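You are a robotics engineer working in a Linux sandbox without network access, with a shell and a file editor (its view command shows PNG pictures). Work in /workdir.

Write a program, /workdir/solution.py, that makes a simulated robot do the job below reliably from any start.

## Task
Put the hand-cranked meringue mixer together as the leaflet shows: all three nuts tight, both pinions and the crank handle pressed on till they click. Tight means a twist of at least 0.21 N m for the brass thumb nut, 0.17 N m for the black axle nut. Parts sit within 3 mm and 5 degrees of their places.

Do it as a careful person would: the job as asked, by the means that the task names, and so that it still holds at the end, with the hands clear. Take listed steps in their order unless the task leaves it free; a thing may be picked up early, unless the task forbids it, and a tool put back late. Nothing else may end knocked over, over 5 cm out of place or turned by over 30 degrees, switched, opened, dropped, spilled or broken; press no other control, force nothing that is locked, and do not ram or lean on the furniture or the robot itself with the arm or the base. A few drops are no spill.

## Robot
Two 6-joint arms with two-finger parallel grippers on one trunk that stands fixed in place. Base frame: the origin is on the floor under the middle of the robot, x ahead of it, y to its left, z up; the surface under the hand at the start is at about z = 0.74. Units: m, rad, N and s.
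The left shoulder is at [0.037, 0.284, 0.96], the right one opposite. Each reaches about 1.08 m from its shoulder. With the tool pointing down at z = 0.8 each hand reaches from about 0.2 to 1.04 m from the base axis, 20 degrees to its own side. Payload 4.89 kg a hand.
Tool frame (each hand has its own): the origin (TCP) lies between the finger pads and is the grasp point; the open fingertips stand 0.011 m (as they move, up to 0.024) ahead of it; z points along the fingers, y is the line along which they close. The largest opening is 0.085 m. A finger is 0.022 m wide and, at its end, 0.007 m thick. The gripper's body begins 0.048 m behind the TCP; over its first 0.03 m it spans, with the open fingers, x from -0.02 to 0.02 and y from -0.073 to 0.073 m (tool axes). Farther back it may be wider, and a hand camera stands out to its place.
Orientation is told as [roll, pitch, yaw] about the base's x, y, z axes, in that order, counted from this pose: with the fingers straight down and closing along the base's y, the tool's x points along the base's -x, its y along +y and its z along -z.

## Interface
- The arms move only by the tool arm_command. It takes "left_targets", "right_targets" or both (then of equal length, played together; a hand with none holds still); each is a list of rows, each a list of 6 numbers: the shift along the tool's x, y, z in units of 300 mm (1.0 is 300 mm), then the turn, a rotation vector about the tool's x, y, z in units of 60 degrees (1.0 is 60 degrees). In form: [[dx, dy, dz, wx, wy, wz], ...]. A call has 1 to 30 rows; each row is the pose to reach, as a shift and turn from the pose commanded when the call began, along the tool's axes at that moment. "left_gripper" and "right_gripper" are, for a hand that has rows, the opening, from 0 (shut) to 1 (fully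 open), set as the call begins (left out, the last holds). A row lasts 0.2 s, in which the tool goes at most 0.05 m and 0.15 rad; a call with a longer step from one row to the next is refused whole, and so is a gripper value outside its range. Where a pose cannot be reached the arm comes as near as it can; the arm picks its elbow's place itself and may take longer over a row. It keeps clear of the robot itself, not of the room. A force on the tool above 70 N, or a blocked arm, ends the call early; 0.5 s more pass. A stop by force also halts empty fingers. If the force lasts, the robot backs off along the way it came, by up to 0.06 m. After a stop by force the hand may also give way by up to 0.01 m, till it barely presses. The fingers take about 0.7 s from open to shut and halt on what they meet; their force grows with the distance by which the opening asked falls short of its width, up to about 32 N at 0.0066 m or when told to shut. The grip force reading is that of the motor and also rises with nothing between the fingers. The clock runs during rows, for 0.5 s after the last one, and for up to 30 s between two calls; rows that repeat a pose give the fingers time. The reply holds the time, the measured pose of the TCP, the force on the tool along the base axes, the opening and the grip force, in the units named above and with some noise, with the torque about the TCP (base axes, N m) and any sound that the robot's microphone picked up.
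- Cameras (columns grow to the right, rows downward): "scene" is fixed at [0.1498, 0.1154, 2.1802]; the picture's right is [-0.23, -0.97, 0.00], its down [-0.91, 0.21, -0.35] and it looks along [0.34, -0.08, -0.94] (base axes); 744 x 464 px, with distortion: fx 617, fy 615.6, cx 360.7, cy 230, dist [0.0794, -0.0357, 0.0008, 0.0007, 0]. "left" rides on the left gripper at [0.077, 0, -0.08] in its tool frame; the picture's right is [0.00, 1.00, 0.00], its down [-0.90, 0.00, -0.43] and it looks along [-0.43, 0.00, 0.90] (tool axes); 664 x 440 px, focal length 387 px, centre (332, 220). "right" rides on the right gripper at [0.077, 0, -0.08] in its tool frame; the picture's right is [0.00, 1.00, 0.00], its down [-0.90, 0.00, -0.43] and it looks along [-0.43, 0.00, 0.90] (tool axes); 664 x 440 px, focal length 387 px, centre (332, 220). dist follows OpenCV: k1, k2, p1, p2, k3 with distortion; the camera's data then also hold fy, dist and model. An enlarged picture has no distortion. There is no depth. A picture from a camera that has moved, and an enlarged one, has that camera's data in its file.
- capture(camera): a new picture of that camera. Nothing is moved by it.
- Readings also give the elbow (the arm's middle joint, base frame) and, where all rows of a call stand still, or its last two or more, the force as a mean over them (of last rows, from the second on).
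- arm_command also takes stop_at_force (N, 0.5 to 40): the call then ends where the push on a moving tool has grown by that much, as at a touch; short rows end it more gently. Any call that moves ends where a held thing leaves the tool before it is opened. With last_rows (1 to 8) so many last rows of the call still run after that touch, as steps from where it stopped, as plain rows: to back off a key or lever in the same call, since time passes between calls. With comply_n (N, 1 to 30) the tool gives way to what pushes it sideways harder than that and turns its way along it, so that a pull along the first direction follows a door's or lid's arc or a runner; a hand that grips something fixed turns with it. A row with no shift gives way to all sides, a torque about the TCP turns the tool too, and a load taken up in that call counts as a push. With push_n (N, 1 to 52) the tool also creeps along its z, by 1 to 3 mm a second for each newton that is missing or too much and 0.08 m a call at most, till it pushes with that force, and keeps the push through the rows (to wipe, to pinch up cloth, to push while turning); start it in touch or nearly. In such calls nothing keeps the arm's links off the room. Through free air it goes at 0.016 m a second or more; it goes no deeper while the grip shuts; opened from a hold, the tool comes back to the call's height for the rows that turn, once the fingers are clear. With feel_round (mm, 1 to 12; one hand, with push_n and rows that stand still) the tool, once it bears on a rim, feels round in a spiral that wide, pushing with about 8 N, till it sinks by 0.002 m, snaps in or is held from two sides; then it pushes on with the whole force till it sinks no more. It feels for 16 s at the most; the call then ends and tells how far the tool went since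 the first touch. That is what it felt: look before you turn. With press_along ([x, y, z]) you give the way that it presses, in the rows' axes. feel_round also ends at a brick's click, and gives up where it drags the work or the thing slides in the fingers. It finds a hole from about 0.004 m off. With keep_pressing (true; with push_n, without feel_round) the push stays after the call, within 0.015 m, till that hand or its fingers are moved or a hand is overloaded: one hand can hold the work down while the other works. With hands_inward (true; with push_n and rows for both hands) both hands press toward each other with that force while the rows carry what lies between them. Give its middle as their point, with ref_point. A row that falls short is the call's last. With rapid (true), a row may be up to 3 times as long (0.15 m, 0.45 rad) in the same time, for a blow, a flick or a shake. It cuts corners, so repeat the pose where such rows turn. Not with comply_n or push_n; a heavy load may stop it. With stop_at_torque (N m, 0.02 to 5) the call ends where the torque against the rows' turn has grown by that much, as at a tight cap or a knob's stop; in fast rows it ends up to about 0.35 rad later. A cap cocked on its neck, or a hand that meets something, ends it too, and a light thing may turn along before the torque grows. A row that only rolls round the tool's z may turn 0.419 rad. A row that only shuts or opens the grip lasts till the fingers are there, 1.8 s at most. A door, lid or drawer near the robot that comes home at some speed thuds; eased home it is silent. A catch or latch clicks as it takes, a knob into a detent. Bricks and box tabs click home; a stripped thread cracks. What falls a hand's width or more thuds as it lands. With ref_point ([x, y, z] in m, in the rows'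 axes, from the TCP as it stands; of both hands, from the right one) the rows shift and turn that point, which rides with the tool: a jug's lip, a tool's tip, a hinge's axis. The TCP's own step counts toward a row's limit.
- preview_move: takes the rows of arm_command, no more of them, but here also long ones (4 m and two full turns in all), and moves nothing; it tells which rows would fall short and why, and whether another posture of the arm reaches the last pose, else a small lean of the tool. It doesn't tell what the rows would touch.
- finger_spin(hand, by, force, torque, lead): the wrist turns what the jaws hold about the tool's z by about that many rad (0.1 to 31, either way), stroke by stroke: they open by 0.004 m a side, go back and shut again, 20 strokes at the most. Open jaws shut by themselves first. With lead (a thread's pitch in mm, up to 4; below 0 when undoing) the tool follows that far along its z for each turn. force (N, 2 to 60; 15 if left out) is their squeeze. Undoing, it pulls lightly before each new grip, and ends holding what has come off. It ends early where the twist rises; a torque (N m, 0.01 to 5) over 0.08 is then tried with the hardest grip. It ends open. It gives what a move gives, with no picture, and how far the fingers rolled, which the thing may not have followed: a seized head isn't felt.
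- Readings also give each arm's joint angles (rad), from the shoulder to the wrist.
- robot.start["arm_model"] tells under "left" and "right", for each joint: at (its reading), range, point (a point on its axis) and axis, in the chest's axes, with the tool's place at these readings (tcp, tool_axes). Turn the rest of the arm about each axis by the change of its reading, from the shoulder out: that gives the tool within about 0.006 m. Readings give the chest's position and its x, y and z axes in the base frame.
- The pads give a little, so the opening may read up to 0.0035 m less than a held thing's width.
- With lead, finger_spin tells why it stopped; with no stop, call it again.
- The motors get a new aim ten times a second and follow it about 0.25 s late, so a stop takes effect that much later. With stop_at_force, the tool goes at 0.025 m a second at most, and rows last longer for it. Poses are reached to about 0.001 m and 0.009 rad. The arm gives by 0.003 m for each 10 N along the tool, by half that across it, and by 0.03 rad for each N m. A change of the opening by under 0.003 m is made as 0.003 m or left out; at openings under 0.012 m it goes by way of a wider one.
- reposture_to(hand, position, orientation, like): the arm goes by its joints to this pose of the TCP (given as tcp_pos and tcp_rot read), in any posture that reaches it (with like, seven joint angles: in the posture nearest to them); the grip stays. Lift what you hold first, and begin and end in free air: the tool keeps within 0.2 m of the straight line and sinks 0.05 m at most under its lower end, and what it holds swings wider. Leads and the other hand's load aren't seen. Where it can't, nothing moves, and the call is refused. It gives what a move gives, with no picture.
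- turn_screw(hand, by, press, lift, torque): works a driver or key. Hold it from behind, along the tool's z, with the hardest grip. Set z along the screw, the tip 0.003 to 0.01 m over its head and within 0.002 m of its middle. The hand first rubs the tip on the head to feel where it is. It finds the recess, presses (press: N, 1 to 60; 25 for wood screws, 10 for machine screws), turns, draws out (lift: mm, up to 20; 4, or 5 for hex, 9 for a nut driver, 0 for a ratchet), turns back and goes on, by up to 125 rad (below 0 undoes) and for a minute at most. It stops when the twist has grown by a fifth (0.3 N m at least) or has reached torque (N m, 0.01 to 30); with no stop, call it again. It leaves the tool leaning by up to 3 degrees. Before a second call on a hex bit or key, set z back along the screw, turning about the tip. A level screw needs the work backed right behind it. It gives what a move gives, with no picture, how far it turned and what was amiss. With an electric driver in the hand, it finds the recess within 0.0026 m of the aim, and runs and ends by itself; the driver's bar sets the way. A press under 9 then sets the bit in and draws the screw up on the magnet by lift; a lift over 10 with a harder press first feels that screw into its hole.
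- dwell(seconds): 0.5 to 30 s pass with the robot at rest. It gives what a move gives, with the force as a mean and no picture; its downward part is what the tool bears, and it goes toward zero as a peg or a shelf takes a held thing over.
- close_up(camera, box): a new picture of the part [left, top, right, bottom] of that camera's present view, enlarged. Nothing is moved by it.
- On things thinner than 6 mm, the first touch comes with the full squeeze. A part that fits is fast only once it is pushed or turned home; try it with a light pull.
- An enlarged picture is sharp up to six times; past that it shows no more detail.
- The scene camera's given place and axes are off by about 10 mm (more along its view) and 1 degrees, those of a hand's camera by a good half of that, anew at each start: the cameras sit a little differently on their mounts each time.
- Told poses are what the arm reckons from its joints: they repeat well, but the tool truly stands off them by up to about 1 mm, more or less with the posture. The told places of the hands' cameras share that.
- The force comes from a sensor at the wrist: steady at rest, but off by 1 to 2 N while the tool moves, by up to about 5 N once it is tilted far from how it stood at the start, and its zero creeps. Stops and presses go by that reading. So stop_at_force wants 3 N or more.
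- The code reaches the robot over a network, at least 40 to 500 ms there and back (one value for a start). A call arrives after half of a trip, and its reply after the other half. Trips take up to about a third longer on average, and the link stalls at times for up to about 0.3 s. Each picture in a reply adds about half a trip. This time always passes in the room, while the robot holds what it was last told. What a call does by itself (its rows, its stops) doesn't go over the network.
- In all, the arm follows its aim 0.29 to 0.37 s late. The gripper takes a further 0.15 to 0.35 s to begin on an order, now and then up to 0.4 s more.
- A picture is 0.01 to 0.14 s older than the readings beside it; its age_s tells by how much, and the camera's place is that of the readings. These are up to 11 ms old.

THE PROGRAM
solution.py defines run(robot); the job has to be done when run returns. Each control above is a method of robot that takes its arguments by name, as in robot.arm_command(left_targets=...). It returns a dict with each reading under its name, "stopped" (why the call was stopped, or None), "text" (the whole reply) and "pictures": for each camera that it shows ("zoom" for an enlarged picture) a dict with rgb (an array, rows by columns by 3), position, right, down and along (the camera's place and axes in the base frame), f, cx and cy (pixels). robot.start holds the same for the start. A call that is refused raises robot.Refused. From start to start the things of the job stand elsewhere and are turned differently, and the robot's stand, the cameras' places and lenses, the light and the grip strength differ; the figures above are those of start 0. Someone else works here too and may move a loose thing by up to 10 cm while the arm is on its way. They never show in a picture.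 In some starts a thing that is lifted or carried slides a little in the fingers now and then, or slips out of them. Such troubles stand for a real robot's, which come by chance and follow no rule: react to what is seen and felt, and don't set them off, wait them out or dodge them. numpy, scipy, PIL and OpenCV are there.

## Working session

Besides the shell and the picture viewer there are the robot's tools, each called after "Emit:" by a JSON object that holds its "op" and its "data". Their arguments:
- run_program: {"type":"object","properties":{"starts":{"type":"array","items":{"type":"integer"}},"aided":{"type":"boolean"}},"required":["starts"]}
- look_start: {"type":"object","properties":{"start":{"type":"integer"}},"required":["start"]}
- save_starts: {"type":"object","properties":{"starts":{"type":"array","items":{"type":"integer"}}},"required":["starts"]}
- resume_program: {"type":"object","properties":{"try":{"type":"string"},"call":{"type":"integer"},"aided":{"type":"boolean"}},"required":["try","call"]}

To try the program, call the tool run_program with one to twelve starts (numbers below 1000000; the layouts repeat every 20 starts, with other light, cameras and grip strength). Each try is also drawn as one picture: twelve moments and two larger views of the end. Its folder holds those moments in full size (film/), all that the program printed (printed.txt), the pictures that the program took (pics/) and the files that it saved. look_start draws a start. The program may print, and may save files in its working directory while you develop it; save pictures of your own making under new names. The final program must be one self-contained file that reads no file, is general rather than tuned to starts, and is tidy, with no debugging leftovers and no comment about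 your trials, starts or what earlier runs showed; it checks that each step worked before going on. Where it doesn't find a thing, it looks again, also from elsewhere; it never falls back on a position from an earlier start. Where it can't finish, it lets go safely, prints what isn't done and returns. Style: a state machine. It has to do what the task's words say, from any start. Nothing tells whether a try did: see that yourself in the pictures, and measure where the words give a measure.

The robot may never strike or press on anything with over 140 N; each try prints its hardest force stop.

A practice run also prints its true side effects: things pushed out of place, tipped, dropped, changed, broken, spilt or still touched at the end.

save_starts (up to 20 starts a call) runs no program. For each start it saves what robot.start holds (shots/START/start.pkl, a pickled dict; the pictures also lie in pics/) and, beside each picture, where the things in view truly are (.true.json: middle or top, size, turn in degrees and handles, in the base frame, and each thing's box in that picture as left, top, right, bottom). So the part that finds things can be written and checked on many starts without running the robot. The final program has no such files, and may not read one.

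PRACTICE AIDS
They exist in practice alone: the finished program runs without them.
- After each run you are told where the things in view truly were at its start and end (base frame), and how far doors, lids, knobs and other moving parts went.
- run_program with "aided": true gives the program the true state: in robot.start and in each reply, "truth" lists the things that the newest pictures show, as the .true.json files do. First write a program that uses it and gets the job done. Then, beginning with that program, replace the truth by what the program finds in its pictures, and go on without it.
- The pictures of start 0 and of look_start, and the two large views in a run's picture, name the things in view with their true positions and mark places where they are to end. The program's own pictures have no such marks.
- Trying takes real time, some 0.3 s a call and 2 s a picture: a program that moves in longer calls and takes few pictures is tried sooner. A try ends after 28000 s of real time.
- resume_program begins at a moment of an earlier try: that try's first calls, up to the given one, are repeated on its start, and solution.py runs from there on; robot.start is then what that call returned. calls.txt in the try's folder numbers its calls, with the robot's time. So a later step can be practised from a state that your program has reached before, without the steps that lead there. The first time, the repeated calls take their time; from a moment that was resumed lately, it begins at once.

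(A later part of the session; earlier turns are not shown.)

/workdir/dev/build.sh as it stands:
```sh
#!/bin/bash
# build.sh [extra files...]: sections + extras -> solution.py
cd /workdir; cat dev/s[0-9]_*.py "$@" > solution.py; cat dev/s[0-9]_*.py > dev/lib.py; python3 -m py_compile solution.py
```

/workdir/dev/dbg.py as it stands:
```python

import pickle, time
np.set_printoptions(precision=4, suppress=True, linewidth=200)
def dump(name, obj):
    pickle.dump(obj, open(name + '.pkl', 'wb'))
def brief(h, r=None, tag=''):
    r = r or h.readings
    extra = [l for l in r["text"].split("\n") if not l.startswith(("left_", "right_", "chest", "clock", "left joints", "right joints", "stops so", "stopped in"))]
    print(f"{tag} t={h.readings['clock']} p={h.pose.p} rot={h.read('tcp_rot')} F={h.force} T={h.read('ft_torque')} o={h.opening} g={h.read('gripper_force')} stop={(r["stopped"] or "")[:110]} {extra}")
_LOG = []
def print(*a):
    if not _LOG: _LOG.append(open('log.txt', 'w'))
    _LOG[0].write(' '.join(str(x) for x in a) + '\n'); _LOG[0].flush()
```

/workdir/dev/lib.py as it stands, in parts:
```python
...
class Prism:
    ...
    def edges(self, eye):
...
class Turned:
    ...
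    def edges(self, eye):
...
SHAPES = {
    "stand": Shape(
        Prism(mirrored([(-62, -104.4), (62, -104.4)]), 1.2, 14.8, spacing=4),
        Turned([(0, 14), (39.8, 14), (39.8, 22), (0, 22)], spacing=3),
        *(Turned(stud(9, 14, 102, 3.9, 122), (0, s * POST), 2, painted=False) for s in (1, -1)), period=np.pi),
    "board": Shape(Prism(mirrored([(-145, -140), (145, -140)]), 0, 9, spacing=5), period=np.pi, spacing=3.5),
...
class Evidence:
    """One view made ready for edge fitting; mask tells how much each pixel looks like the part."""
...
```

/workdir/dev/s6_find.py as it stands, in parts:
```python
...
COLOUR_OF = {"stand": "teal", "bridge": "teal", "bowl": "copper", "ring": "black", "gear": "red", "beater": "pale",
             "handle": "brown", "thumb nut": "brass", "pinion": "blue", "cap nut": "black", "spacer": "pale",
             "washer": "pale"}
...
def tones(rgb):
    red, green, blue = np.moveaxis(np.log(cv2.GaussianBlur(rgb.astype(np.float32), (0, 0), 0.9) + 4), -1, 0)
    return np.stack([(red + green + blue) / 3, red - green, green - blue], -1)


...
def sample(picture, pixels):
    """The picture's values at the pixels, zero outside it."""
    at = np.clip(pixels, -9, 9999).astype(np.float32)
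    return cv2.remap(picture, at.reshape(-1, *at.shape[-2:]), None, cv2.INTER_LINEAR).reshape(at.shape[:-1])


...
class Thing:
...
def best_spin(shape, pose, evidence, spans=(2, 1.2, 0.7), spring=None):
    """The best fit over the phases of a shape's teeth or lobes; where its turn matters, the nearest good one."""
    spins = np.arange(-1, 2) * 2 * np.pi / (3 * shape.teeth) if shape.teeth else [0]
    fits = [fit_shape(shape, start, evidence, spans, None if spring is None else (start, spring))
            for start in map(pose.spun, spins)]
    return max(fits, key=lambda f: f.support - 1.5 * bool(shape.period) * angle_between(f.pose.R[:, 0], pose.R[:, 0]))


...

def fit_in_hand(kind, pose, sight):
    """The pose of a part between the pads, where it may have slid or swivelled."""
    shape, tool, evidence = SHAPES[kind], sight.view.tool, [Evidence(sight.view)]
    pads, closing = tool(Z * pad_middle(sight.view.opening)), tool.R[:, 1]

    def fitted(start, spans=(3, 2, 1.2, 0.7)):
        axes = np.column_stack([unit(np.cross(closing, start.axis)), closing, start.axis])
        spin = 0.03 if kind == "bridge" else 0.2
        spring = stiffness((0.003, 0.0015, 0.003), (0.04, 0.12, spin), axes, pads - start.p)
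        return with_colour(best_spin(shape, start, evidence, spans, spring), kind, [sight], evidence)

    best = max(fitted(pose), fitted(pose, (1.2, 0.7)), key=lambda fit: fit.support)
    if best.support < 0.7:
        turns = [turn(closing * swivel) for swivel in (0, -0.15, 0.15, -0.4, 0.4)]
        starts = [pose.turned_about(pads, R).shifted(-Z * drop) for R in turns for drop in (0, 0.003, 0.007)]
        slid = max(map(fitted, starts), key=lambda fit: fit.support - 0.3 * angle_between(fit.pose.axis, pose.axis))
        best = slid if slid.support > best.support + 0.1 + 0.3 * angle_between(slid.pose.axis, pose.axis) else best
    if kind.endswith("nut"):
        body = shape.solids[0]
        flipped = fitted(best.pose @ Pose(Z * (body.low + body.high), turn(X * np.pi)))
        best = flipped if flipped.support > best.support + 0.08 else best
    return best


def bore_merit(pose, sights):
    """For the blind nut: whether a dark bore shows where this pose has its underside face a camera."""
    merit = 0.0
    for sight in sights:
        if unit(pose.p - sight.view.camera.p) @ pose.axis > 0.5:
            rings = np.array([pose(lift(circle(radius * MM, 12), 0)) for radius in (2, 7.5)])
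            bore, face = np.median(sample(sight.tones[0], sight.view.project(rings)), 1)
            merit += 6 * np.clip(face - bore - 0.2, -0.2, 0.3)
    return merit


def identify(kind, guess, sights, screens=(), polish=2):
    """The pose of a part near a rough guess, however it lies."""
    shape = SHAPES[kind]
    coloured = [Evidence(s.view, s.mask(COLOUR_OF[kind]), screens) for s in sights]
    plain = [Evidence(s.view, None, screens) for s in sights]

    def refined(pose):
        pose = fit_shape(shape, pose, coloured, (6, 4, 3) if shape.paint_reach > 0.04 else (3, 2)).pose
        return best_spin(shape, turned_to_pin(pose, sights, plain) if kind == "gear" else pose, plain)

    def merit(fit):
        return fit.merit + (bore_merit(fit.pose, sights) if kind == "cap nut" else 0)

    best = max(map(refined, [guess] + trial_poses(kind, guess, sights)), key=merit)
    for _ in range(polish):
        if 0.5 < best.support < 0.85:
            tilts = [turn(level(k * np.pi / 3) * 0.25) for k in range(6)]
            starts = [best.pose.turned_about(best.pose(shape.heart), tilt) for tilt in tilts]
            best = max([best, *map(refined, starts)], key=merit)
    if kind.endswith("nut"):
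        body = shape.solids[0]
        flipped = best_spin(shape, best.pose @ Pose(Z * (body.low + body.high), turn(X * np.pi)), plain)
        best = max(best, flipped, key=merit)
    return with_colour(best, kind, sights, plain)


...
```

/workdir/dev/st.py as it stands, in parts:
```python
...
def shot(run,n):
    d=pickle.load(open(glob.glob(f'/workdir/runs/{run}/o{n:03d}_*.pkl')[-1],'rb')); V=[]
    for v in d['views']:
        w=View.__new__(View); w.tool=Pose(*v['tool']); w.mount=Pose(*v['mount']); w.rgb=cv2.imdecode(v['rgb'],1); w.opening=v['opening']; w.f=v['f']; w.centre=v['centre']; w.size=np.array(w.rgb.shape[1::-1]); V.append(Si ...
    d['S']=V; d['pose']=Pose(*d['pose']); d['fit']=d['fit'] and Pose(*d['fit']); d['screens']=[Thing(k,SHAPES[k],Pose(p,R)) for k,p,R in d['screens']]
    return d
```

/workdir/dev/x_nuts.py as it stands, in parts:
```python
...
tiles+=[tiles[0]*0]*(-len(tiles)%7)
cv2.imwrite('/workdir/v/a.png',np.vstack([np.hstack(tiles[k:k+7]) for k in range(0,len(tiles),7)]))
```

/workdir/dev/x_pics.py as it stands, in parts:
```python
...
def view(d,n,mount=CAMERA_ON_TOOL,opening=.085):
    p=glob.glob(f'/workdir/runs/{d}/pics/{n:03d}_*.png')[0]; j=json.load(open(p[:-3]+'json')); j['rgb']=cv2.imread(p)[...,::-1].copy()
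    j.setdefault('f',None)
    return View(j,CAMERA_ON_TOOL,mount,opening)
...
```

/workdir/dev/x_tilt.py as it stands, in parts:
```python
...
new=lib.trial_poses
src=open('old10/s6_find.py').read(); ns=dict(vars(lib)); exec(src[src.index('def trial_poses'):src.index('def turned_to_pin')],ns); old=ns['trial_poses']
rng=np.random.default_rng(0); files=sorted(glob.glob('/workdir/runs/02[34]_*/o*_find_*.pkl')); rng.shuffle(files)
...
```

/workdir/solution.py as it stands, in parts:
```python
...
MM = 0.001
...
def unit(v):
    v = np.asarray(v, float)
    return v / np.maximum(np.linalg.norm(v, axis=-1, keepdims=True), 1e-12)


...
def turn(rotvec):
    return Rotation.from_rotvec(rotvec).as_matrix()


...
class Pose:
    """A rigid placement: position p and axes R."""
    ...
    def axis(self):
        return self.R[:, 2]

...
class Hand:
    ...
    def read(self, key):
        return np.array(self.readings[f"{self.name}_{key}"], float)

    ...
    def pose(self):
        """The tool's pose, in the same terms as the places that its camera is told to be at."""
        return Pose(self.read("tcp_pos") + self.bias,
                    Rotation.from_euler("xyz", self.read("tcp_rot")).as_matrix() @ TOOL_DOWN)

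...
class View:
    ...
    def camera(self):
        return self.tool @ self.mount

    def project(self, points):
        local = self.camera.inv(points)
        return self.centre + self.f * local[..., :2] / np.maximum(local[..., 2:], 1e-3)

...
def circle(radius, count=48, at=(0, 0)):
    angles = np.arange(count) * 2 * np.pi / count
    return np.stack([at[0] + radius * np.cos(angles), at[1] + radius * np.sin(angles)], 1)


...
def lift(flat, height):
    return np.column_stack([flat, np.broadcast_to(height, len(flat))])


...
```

```bash
cd /workdir/dev; cat ed.py; cat > b2.py <<'E'
from ed import *
s=open('s6_find.py').read()
a=s.index('def bore_merit'); b=s.index('def identify')
s=s[:a]+s[b:]
new='''def underside_merit(kind, pose, sights):
    """Whether the cap nut's dark bore, or the thumb nut's collar, shows where this pose has it face a camera."""
    merit = 0.0
    for sight in sights:
        eye, light, arc = unit(pose.inv(sight.view.camera.p)), sight.tones[0], circle(MM, 36)
        if kind == "cap nut" and eye[2] < -0.5:
            bore, face = np.median(sample(light, sight.view.project(pose([lift(arc * 2, 0), lift(arc * 7.5, 0)]))), 1)
            merit += 6 * np.clip(face - bore - 0.2, -0.2, 0.3)
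        elif kind == "thumb nut" and -0.98 < eye[2] < -0.4:
            near = arc[arc @ unit(eye[:2]) > 0.5 * MM]
            rings = pose([lift(near * 9, 2 * MM), lift(near * 7, 0), lift(near * 12, 4 * MM)])
            flank, *faces = sample(light, sight.view.project(rings))
            merit += 20 * np.clip(np.abs(faces - flank).min(0).mean() - 0.13, -0.1, 0.2)
    return merit


def turned_over(shape, pose):
    """The pose of a nut whose wheel fills the same place the other way up."""
    wheel = shape.solids[0]
    return pose @ Pose(Z * (wheel.low + wheel.high), turn(X * np.pi))


'''
s=s.replace('def fit_in_hand',new+'def fit_in_hand')
s=s.replace('''        body = shape.solids[0]
        flipped = fitted(best.pose @ Pose(Z * (body.low + body.high), turn(X * np.pi)))
        best = flipped if flipped.support > best.support + 0.08 else best
''','''        flipped = fitted(turned_over(shape, best.pose))
        kept, other = (fit.support + 0.04 * underside_merit(kind, fit.pose, [sight]) for fit in (best, flipped))
        best = flipped if other > kept + 0.08 else best
''')
s=s.replace('''fit.merit + (bore_merit(fit.pose, sights) if kind == "cap nut" else 0)''','''fit.merit + underside_merit(kind, fit.pose, sights)''')
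s=s.replace('''        body = shape.solids[0]
        flipped = best_spin(shape, best.pose @ Pose(Z * (body.low + body.high), turn(X * np.pi)), plain)
        best = max(best, flipped, key=merit)
''','''        best = max(best, best_spin(shape, turned_over(shape, best.pose), plain), key=merit)
''')
open('s6_find.py','w').write(s)
E
python3 b2.py; rm b2.py; cp /workdir/solution.py /tmp/keep.py; ./build.sh; cp /tmp/keep.py /workdir/solution.py
cat > a.py <<'E'
from st import *
import sys
kind=sys.argv[1]; tagk=kind.replace(' ','')
out={}
t0=time.time()
for f in sorted(glob.glob(f'/workdir/runs/0[12][3459]_*/o*_{tagk}.pkl')):
    run,n=f.split('/')[-2],int(f.split('/')[-1][1:4]); tag=f.split('_')[-2]
    if run[:3] in('013','025','014') or tag=='ref': continue
    d=shot(run,n)
    if d['fit'] is None: continue
    inv=kind=='thumb nut' and ((run.startswith('029') and 11<=n<=19) or (run=='015_start60' and 40<=n<=57))
    if tag=='find': fit=identify(kind,d['pose'],d['S'],d['screens'])
    else: fit=fit_in_hand(kind,d['pose'],d['S'][0])
    same=fit.pose.axis@d['fit'].axis>0
    out.setdefault((tag,inv,bool(same)),[]).append((run[:3]+run[9:],n,round(fit.support,2)))
    if inv and tag=='hand':
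        again=fit_in_hand(kind,fit.pose,d['S'][0]); print('known inverted stays',again.pose.axis@fit.pose.axis>0,round(again.support,2))
for k,v in out.items(): print(kind,k,len(v),v if (k[1] or not k[2]) else min(x[2] for x in v))
print(time.time()-t0)
E
(timeout 550 python3 a.py 'thumb nut' > /tmp/o1 2>&1 &  timeout 550 python3 a.py 'cap nut' > /tmp/o2 2>&1; wait); cat /tmp/o1 /tmp/o2
```

```text
def sub(f,a,b,n=1):
    s=open(f).read(); assert s.count(a)>=1,(f,a[:60]); assert n==0 or s.count(a)==n,(f,a[:60],s.count(a)); open(f,'w').write(s.replace(a,b))
def between(f,a,b,new):
    s=open(f).read(); i=s.index(a); j=s.index(b,i+1); open(f,'w').write(s[:i]+new+s[j:])
known inverted stays True 0.88
known inverted stays True 0.87
known inverted stays True 0.88
known inverted stays True 0.89
known inverted stays True 0.82
known inverted stays True 0.83
thumb nut ('find', False, True) 64 0.65
thumb nut ('hand', False, True) 160 0.73
thumb nut ('find', True, False) 4 [('01560', 40, 0.82), ('01560', 47, 0.79), ('01560', 54, 0.83), ('02977', 11, 0.78)]
thumb nut ('hand', True, False) 6 [('01560', 43, 0.88), ('01560', 44, 0.87), ('01560', 50, 0.87), ('01560', 51, 0.89), ('02977', 14, 0.82), ('02977', 15, 0.83)]
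thumb nut ('find', False, False) 1 [('02368', 39, 0.64)]
193.60120368003845
cap nut ('find', False, True) 41 0.5
cap nut ('hand', False, True) 73 0.71
112.71127462387085
```

```bash
cd /workdir/dev; grep -n -B3 -A22 'o039_find' ../runs/023_start68/log.txt | cut -c1-200; cat > a.py <<'E'
from st import *
d=shot('023_start68',39); fit=identify('thumb nut',d['pose'],d['S'],d['screens'])
rows=[]
for p in (d['fit'],fit.pose):
    row=[]
    print(p.p.round(4),p.axis.round(2),underside_merit('thumb nut',p,d['S']))
    for s in d['S']:
        im=np.clip(s.view.rgb*1.3,0,255).astype(np.uint8).copy()
        e=Evidence(s.view).edges(SHAPES['thumb nut'],p)
        for q in s.view.project(p(e[0])): cv2.circle(im,(int(q[0]),int(q[1])),1,(0,255,0),-1)
        row.append(cv2.resize(im[::-1,::-1],(480,380)))
    rows.append(np.hstack(row))
cv2.imwrite('/workdir/v/a.png',np.vstack(rows)[...,::-1])
E
python3 a.py
```

```text
101-    o038_ref_thumbnut s=0.93 c=0.83 n=178 d=[-0.1, 0.1, 0.6] r=[-0.2, -0.1, 12.6]
102-[667s #220] ADVANCE thumb nut (3) right
103-[667s #220] FIND thumb nut (4) right
104:    o039_find_thumbnut s=0.62 c=0.88 n=563 at=[477.2, -286.0, 760.2] tilt=178 d=[-0.2, 0.1, 4.4]
105-    grasp right pitch=126 lean=52 yaw=-45 h=[3.0, 6.0] o=0.043000000000000003 cpu=39
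106-[677s #225] PICK thumb nut (4) right
107-    #228 arm_command {'stop_at_force': np.float64(7.037914631664195)} p=[442.5, -251.5, 803.3] F=[0.8, -2.4, -0.2] o=0.0428  
108-    o041_ref_thumbnut s=0.78 c=0.23 n=230 d=[-0.5, 0.7, -0.1] r=[-1.5, -1.6, -0.0]
109-    #231 arm_command {'stop_at_force': 5} p=[466.3, -275.7, 774.1] F=[0.7, -1.9, 0.4] o=0.0428  
110-    o042_hand_thumbnut s=0.87 c=0.65 n=185 d=[3.8, -0.1, 3.6] r=[-91.8, 95.2, 121.1] heart=[5.7, -0.1, 23.1] pitch=-52.1 o=0.0288
111-[724s #234] CARRY thumb nut (4) right
112-[724s #234] SET_DOWN thumb nut (4) right
113-    #235 arm_command {'stop_at_force': np.float64(9.336903429077864)} p=[482.2, -237.9, 799.9] F=[1.3, -2.4, -1.3] o=0.0288   load=[-69.0, -304.0, -83.5]
114-    o043_hand_thumbnut s=0.87 c=0.67 n=192 d=[-0.3, 0.8, 0.4] r=[-0.1, 0.0, 0.0] heart=[5.4, 0.7, 23.4] pitch=-52.2 o=0.0288
115-    #238 arm_command {'stop_at_force': 4} p=[482.5, -238.4, 774.0] F=[1.7, -1.7, -0.3] o=0.0288 stopped in row 7 (right hand): the force on the tool changed by as muc  load=[-68.2, -303.7, -109.6]
116-[735s #240] FIND thumb nut (4) right
117-    o044_find_thumbnut s=0.72 c=0.89 n=406 at=[496.1, -244.4, 755.8] tilt=1 d=[-0.6, -0.9, 0.2]
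118-    grasp right pitch=0 lean=1 yaw=0 h=[10.7, 6.0] o=0.043000000000000003 cpu=4
119-[745s #245] PICK thumb nut (4) right
120-    #247 arm_command {'stop_at_force': np.float64(8.741301841179055)} p=[496.9, -245.3, 821.7] F=[-0.2, -0.1, 0.0] o=0.0428  
121-    o046_ref_thumbnut s=0.88 c=0.88 n=203 d=[-0.4, 0.1, 0.6] r=[-0.1, -1.0, 0.1]
122-    #250 arm_command {'stop_at_force': 5} p=[495.7, -243.9, 777.2] F=[0.0, -0.1, 0.1] o=0.0428  
123-    #252 arm_command {} p=[495.6, -244.3, 807.3] F=[-0.1, 0.0, -0.2] o=0.0 stopped in row 6 (right hand): the held thing left the tool; the comma  load=[-69.4, -304.4, -79.3]
124-  !! Lost the thumb nut slipped out of the fingers
125-[765s #252] RECOVER thumb nut (4) right
126-Trying again: the thumb nut slipped out of the fingers.
[ 0.4774 -0.2861  0.7672] [-0.03  0.02 -1.  ] -4.0
[ 0.4769 -0.2858  0.7492] [ 0.02 -0.02  1.  ] 0.0
```

View /workdir/v/a.png

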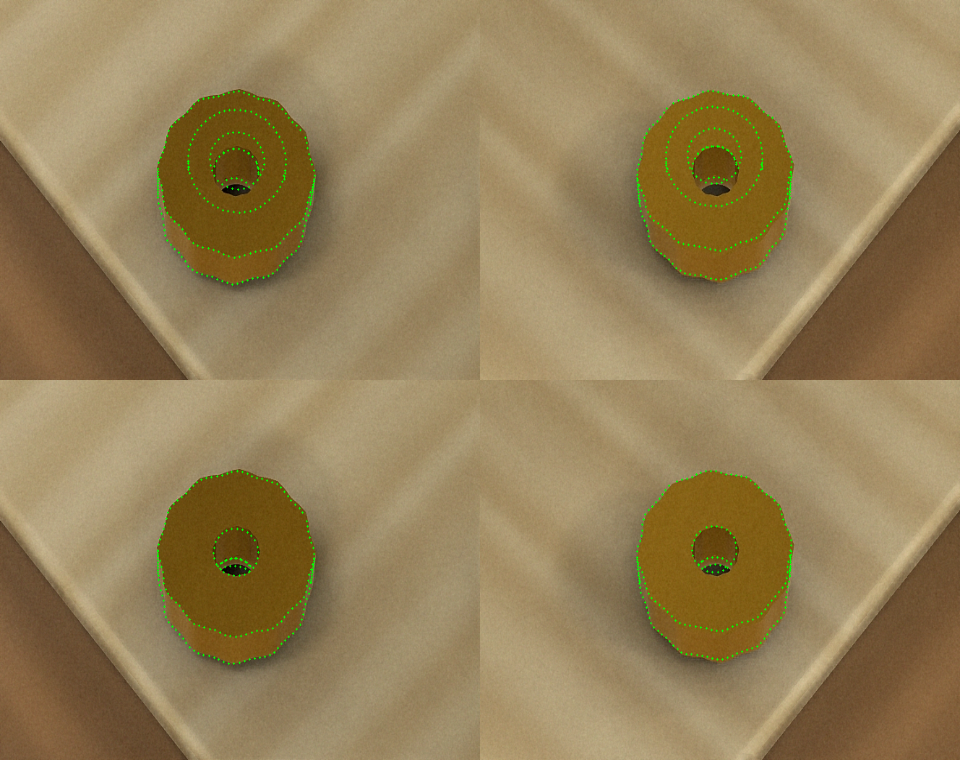

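```bash
cd /workdir; dev/build.sh dev/dbg.py dev/trace.py dev/t_x.py; python3 -c "import ast;ast.parse(open('solution.py').read())"
```

```text
(no output)
```

Emit:
{"op": "resume_program", "data": {"try": "024_start77", "call": 123}}

```text
start 77: the program ran to its end; ended at 1062 s after 174 calls; force stops 0; side effects: none; picture: runs/030_start77/film.png
truly, at the start (base frame, m): beater stand middle [0.558, 0.094, 0.801], turned -89.0 degrees; bowl ring middle [0.492, 0.294, 0.757], turned 120.0 degrees; copper bowl middle [0.476, 0.479, 0.787], turned 143.0 degrees; bridge middle [0.698, 0.19, 0.774], turned 88.0 degrees; balloon beater middle [0.57, -0.127, 0.798], turned 162.0 degrees; balloon beater middle [0.691, -0.014, 0.789], turned -91.0 degrees; spacer middle [0.518, -0.209, 0.755], turned 152.0 degrees; big gear middle [0.554, -0.353, 0.762], turned 70.0 degrees; washer middle [0.634, -0.179, 0.759], turned 85.0 degrees; brass thumb nut middle [0.628, -0.129, 0.756], turned -161.0 degrees; pinion middle [0.524, -0.048, 0.751], turned -6.0 degrees; brass thumb nut middle [0.473, -0.176, 0.756], turned -121.0 degrees; pinion middle [0.494, -0.111, 0.755], turned 68.0 degrees; black axle nut middle [0.596, -0.261, 0.757], turned -141.0 degrees; crank handle middle [0.647, -0.256, 0.759], turned -38.0 degrees; drying board middle [0.613, 0.367, 0.749], turned -88.0 degrees
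truly, at the end (base frame, m): beater stand middle [0.558, 0.094, 0.801], turned -89.0 degrees; bowl ring middle [0.558, 0.094, 0.764], turned 73.0 degrees; copper bowl middle [0.558, 0.094, 0.8], turned 121.0 degrees; bridge middle [0.574, 0.094, 0.87], turned -89.0 degrees; balloon beater middle [0.57, -0.127, 0.798], turned 162.0 degrees; balloon beater middle [0.691, -0.014, 0.789], turned -91.0 degrees; spacer middle [0.518, -0.209, 0.755], turned 152.0 degrees; big gear middle [0.554, -0.353, 0.762], turned 70.0 degrees; washer middle [0.634, -0.179, 0.759], turned 85.0 degrees; brass thumb nut middle [0.556, 0.18, 0.857], turned -146.0 degrees; pinion middle [0.524, -0.048, 0.751], turned -6.0 degrees; brass thumb nut middle [0.559, 0.008, 0.857], turned 3.0 degrees; pinion middle [0.494, -0.111, 0.755], turned 68.0 degrees; black axle nut middle [0.596, -0.261, 0.757], turned -141.0 degrees; crank handle middle [0.647, -0.256, 0.759], turned -38.0 degrees; drying board middle [0.613, 0.367, 0.749], turned -88.0 degrees
done 4 [] [None, None]
```

```bash
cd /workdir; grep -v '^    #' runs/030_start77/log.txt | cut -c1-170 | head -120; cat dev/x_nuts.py
```

```text
[285s #0] FIND thumb nut (3) left
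    o001_find_spacer s=0.83 c=0.66 n=345 at=[519.3, -209.4, 755.7] tilt=0 d=[0.2, 0.3, -0.3]
    o003_find_thumbnut s=0.82 c=0.86 n=406 at=[474.0, -176.2, 755.8] tilt=0 d=[0.5, 0.5, -0.8]
    grasp right pitch=63 lean=63 yaw=-45 h=[15.0, 6.0] o=0.043000000000000003 cpu=11
[303s #9] PICK thumb nut (3) right
    o005_ref_thumbnut s=0.94 c=0.87 n=196 d=[0.8, -0.2, 1.5] r=[0.3, 0.1, 0.2]
    o006_hand_thumbnut s=0.90 c=0.71 n=147 d=[2.4, 0.2, 0.7] r=[-20.3, 0.3, 8.8] heart=[-4.8, 0.3, 21.8] pitch=62.9 o=0.0266
no clear way for the right hand to [ 0.42  -0.33   0.785]
release [419.6, -330.2, 784.5] [-0.3471  0.7906 -0.5044]
[362s #21] FIND thumb nut (3) right
    o007_find_washer s=0.77 c=0.74 n=285 at=[635.3, -179.4, 759.8] tilt=180 d=[0.4, -0.2, -1.2]
    o009_find_thumbnut s=0.77 c=0.90 n=411 at=[628.8, -129.7, 755.9] tilt=1 d=[1.4, -0.2, -0.3]
Traceback (most recent call last):
  File "solution.py", line 2359, in run
    J.part=None; assert J.find() is State.PICK; J.pick(); h=J.hand
                        ^^^^^^^^^^^^^^^^^^^^^^
AssertionError

[372s #28] SURVEY thumb nut (3) right
    table 0.7399 [[0.2, -0.66], [0.99, 0.78]] [[-0.4, -0.2, -0.0], [-0.4, -0.1, 0.0]] stand [559.1, 94.0, 739.9] 0.8 [('gear', [554.6, -351.3]), ('beater', [691.9, -15.3]
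[454s #69] FIND thumb nut (3) left
    o011_find_thumbnut s=0.79 c=0.83 n=563 at=[423.1, -332.7, 746.8] tilt=179 d=[-0.1, 0.1, 3.5]
    grasp right pitch=153 lean=26 yaw=-165 h=[3.0, 6.0] o=0.043000000000000003 cpu=25
[494s #75] PICK thumb nut (3) right
    o013_ref_thumbnut s=0.89 c=0.56 n=254 d=[0.3, 0.2, 0.3] r=[-0.1, 1.1, -0.1]
    o014_hand_thumbnut s=0.94 c=0.45 n=170 d=[-0.4, 0.2, -0.0] r=[1.8, -1.1, 5.0] heart=[0.8, 0.2, 20.9] pitch=153.8 o=0.0266
[538s #84] CARRY thumb nut (3) right
[538s #84] SET_DOWN thumb nut (3) right
    o015_hand_thumbnut s=0.92 c=0.46 n=171 d=[-0.3, 0.2, -0.2] r=[1.6, -0.5, 4.5] heart=[1.0, 0.1, 20.7] pitch=153.3 o=0.0266
[552s #90] FIND thumb nut (3) right
    o016_find_thumbnut s=0.89 c=0.69 n=433 at=[379.9, -259.7, 753.2] tilt=90 d=[0.1, -0.0, -0.5]
    grasp right pitch=-27 lean=63 yaw=112 h=[9.0, 6.0] o=0.043000000000000003 cpu=33
[562s #95] PICK thumb nut (3) right
    o018_ref_thumbnut s=0.88 c=0.51 n=195 d=[-0.5, 0.4, 0.9] r=[-0.1, 0.0, 0.2]
    o019_hand_thumbnut s=0.93 c=0.65 n=146 d=[0.7, 0.1, -0.5] r=[0.1, 0.1, -0.0] heart=[1.9, 0.1, 18.7] pitch=-27.3 o=0.0266
[611s #104] CARRY thumb nut (3) right
    o020_hand_thumbnut s=0.92 c=0.34 n=142 d=[0.1, 0.1, 0.1] r=[-0.8, -0.3, -1.8] heart=[1.3, 0.1, 19.4] pitch=-27.0 o=0.0266
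    o021_ref_stand s=0.73 c=0.49 n=78 d=[-0.5, 0.1, -0.0] r=[-0.0, 0.0, -0.5]
    o022_hand_thumbnut s=0.91 c=0.45 n=144 d=[0.2, 0.1, 0.1] r=[-0.4, -0.3, -1.4] heart=[1.3, 0.1, 19.3] pitch=-26.9 o=0.0266
    o023_ref_stand s=0.75 c=0.51 n=80 d=[-0.1, -0.0, -0.0] r=[-0.0, 0.0, -0.0]
[625s #112] SEAT thumb nut (3) right
[635s #118] CHECK thumb nut (3) right
    o024_ref_thumbnut s=0.92 c=0.61 n=193 d=[0.1, -0.0, 0.0] r=[-0.2, -0.1, -1.7]
[635s #119] TIGHTEN thumb nut (3) right
    o025_ref_stand s=0.66 c=0.77 n=95 d=[0.3, -0.4, 0.0] r=[-0.0, 0.0, 0.0]
    o026_ref_thumbnut s=0.92 c=0.81 n=179 d=[-0.1, -0.0, 0.8] r=[-0.1, -0.0, 11.8]
[818s #131] ADVANCE thumb nut (3) right
[818s #131] FIND thumb nut (4) right
    o027_find_washer s=0.71 c=0.74 n=284 at=[635.4, -179.5, 759.6] tilt=179 d=[0.3, 0.1, -1.0]
    o029_find_thumbnut s=0.75 c=0.88 n=413 at=[628.8, -129.7, 755.7] tilt=1 d=[0.4, 0.9, -0.7]
    grasp right pitch=0 lean=1 yaw=-30 h=[10.7, 6.0] o=0.043000000000000003 cpu=8
[827s #138] PICK thumb nut (4) right
    o031_ref_thumbnut s=0.88 c=0.91 n=161 d=[-0.8, 0.6, 0.9] r=[0.3, 0.2, -0.0]
    o032_hand_thumbnut s=0.81 c=0.87 n=143 d=[-0.1, 0.2, -0.5] r=[0.2, 0.4, -0.3] heart=[-0.2, 0.2, 20.9] pitch=-0.4 o=0.0289
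[852s #147] CARRY thumb nut (4) right
    o033_hand_thumbnut s=0.91 c=0.81 n=141 d=[0.2, 0.2, -0.8] r=[-0.1, 0.5, -0.4] heart=[0.1, 0.1, 20.6] pitch=-0.6 o=0.0289
    o034_ref_stand s=0.75 c=0.77 n=86 d=[0.4, 0.6, 0.0] r=[0.0, 0.0, 0.0]
[861s #151] SEAT thumb nut (4) right
[871s #157] CHECK thumb nut (4) right
    o035_ref_thumbnut s=0.89 c=0.86 n=195 d=[-1.3, -0.2, -0.0] r=[0.1, -0.5, 3.6]
[871s #158] TIGHTEN thumb nut (4) right
    o036_ref_stand s=0.76 c=0.75 n=72 d=[-0.3, 0.0, 0.0] r=[0.0, -0.0, 0.3]
    o037_ref_thumbnut s=0.83 c=0.85 n=178 d=[-0.4, -0.1, 0.2] r=[0.4, -0.6, -19.9]
[1054s #170] PARK thumb nut (4) right
import sys,glob,json,cv2,numpy as np
tiles=[]
for d in sorted(sum((glob.glob(f'/workdir/runs/{r}_start*') for r in sys.argv[1:]),[])):
    found=[]
    for p in sorted(glob.glob(d+'/pics/*_zoom.png'),key=lambda p:int(p.split('/')[-1].split('_')[0])):
        j=json.load(open(p[:-3]+'json'))
        if j['position'][2]<.97: continue
        im=cv2.imread(p); h=cv2.cvtColor(cv2.resize(im,(166,110)),cv2.COLOR_BGR2HSV).astype(int)
        brass=(h[...,0]>11)&(h[...,0]<34)&(h[...,1]>175); teal=(h[...,0]>55)&(h[...,0]<100)&(h[...,1]>35)
        if brass[30:80,55:111].mean()>.55 and teal.mean()>.05:
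            a=np.array(j['along'])+np.array(j['right'])*(332-j['cx'])/j['f']+np.array(j['down'])*(220-j['cy'])/j['f']; c=np.array(j['position'])
            found.append(((c+a*(.86-c[2])/a[2])[1],im))
    ys=[y for y,_ in found]; mid=(min(ys)+max(ys))/2 if ys else 0; pair=[]
    for side in (1,-1):
        ims=[im for y,im in found if (y-mid)*side>.04]
        pair.append(cv2.resize(np.clip(ims[-1][::-1,::-1][50:390,162:502]*1.4,0,255).astype(np.uint8),(135,135),interpolation=cv2.INTER_AREA) if ims else np.zeros((135,135,3),np.uint8))
    t=np.hstack(pair); cv2.putText(t,d.split('/')[-1].replace('start',''),(2,13),0,.5,(255,255,255),2); tiles.append(t)
tiles+=[tiles[0]*0]*(-len(tiles)%7)
cv2.imwrite('/workdir/v/a.png',np.vstack([np.hstack(tiles[k:k+7]) for k in range(0,len(tiles),7)]))
```

```bash
cd /workdir; python3 - <<'E'
import cv2,glob,numpy as np
ims=[]
for n in (11,14,16,19,24,26,37):
    f=sorted(glob.glob(f'/workdir/runs/030_start77/o{n:03d}_*.jpg'))[0]; im=cv2.resize(cv2.imread(f),(330,220)); cv2.putText(im,f.split('/')[-1][:-4],(2,14),0,.5,(0,255,255),1); ims.append(im)
ims.append(ims[0]*0)
cv2.imwrite('/workdir/v/a.png',np.vstack([np.hstack(ims[:4]),np.hstack(ims[4:])]))
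E
dev/build.sh; md5sum solution.py; wc -l solution.py; awk 'length>120' solution.py | wc -l; python3 -m pyflakes solution.py 2>&1 | head; diff final/solution_027.py solution.py
```

```text
2b83ec0e38d4ce2d5c7545f81dbdbdef  solution.py
2239 solution.py
0
python3.13: No module named pyflakes
593c593
<                        Turned([(4.2, 0), (10, 0), (10, 4), (4.2, 4)]), teeth=12),
---
>                        Turned([(5, 0), (9, 0), (9, 4), (4.2, 4), (4.2, 1.5)]), teeth=12),
938c938
<     """The few poses near a guess whose silhouettes match the part's colour best."""
---
>     """The few poses near a guess whose silhouettes match the part's colour best, and the best untilted one."""
960c960
<     poses = []
---
>     distinct = []
962,964c962,964
<         if all(angle_between(turns[k][:, 2], pose.axis) > (0.5 if len(turns) > 20 else 0.1) for pose in poses):
<             poses.append(Pose(heart + shifts[scores[k].argmax()] - turns[k] @ shape.heart, turns[k]))
<     return poses[:5]
---
>         if all(angle_between(turns[k][:, 2], turns[j][:, 2]) > (0.5 if len(turns) > 20 else 0.1) for j in distinct):
>             distinct.append(k)
>     return [Pose(heart + shifts[scores[k].argmax()] - turns[k] @ shape.heart, turns[k]) for k in {0, *distinct[:5]}]
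1007a1008,1029
> def underside_merit(kind, pose, sights):
>     """Whether the cap nut's dark bore, or the thumb nut's collar, shows where this pose has it face a camera."""
>     merit = 0.0
>     for sight in sights:
>         eye, light, arc = unit(pose.inv(sight.view.camera.p)), sight.tones[0], circle(MM, 36)
>         if kind == "cap nut" and eye[2] < -0.5:
>             bore, face = np.median(sample(light, sight.view.project(pose([lift(arc * 2, 0), lift(arc * 7.5, 0)]))), 1)
>             merit += 6 * np.clip(face - bore - 0.2, -0.2, 0.3)
>         elif kind == "thumb nut" and -0.98 < eye[2] < -0.4:
>             near = arc[arc @ unit(eye[:2]) > 0.5 * MM]
>             rings = pose([lift(near * 9, 2 * MM), lift(near * 7, 0), lift(near * 12, 4 * MM)])
>             flank, *faces = sample(light, sight.view.project(rings))
>             merit += 20 * np.clip(np.abs(faces - flank).min(0).mean() - 0.13, -0.1, 0.2)
>     return merit
> 
> 
> def turned_over(shape, pose):
>     """The pose of a nut whose wheel fills the same place the other way up."""
>     wheel = shape.solids[0]
>     return pose @ Pose(Z * (wheel.low + wheel.high), turn(X * np.pi))
> 
> 
1026,1028c1048,1050
<         body = shape.solids[0]
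<         flipped = fitted(best.pose @ Pose(Z * (body.low + body.high), turn(X * np.pi)))
<         best = flipped if flipped.support > best.support + 0.08 else best
---
>         flipped = fitted(turned_over(shape, best.pose))
>         kept, other = (fit.support + 0.04 * underside_merit(kind, fit.pose, [sight]) for fit in (best, flipped))
>         best = flipped if other > kept + 0.08 else best
1032,1042d1053
< def bore_merit(pose, sights):
<     """For the blind nut: whether a dark bore shows where this pose has its underside face a camera."""
<     merit = 0.0
<     for sight in sights:
<         if unit(pose.p - sight.view.camera.p) @ pose.axis > 0.5:
<             rings = np.array([pose(lift(circle(radius * MM, 12), 0)) for radius in (2, 7.5)])
<             bore, face = np.median(sample(sight.tones[0], sight.view.project(rings)), 1)
<             merit += 6 * np.clip(face - bore - 0.2, -0.2, 0.3)
<     return merit
< 
< 
1054c1065
<         return fit.merit + (bore_merit(fit.pose, sights) if kind == "cap nut" else 0)
---
>         return fit.merit + underside_merit(kind, fit.pose, sights)
1063,1065c1074
<         body = shape.solids[0]
<         flipped = best_spin(shape, best.pose @ Pose(Z * (body.low + body.high), turn(X * np.pi)), plain)
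<         best = max(best, flipped, key=merit)
---
>         best = max(best, best_spin(shape, turned_over(shape, best.pose), plain), key=merit)
1528c1537
<         for spin, pitch in itertools.product(np.arange(spins) * 2 * np.pi / spins, np.radians(np.arange(-144, 145, 9))):
---
>         for spin, pitch in itertools.product(np.arange(spins) * 2 * np.pi / spins, np.radians(np.arange(-153, 154, 9))):
1588,1589c1597,1601
< def onto_table(obstacles, load, spots):
<     """The best tool pose that has the held part on the table, upright if it can be, else on its side: (cost, pose).
---
> def can_regrasp(obstacles, tool, load):
>     """Whether a part that is set down so can be taken from over its top: the arm needs room to lean, and its wrist
>     cannot roll round to a top that points away from it."""
>     top, away = tool.R @ load.pose.axis, level(heading(tool.p - obstacles.hand.linkage.base))
>     return top @ away < 0.4 and obstacles.arm_gap(tool.turned_about(tool.p, swing(tool.axis, -top - Z))) > 0
1591,1592c1603,1605
<     The top of a lying part must not point away from the arm, whose wrist cannot roll far enough to stand it up then.
<     """
---
> 
> def onto_table(obstacles, load, spots):
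>     """The best tool pose that has the held part on the table, upright if it can be, else on its side: (cost, pose)."""
1597,1598c1610,1611
<                 away = level(heading(place - obstacles.hand.linkage.base))
<                 tools = [resting(R, load, place, place[2]) for R in tool_turns(lean) if R @ load.pose.axis @ away < 0.4]
---
>                 tools = [resting(R, load, place, place[2]) for R in tool_turns(lean)]
>                 tools = [tool for tool in tools if can_regrasp(obstacles, tool, load)]
```

View /workdir/v/a.png

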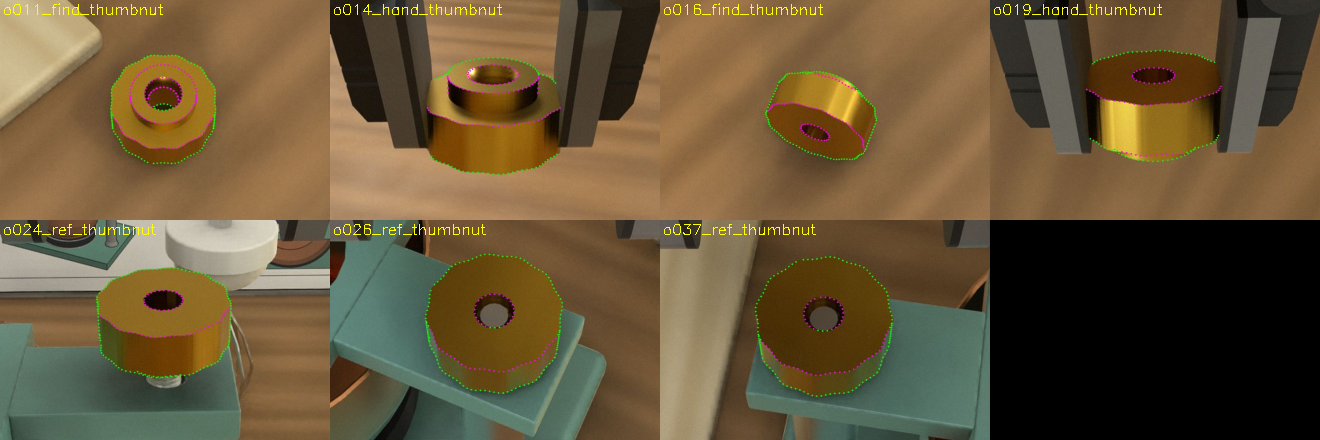

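```bash
cd /workdir; cp solution.py final/solution_031.py; mkdir -p dev/old11; cp dev/s[0-9]_*.py dev/old11/
```

```text
(no output)
```

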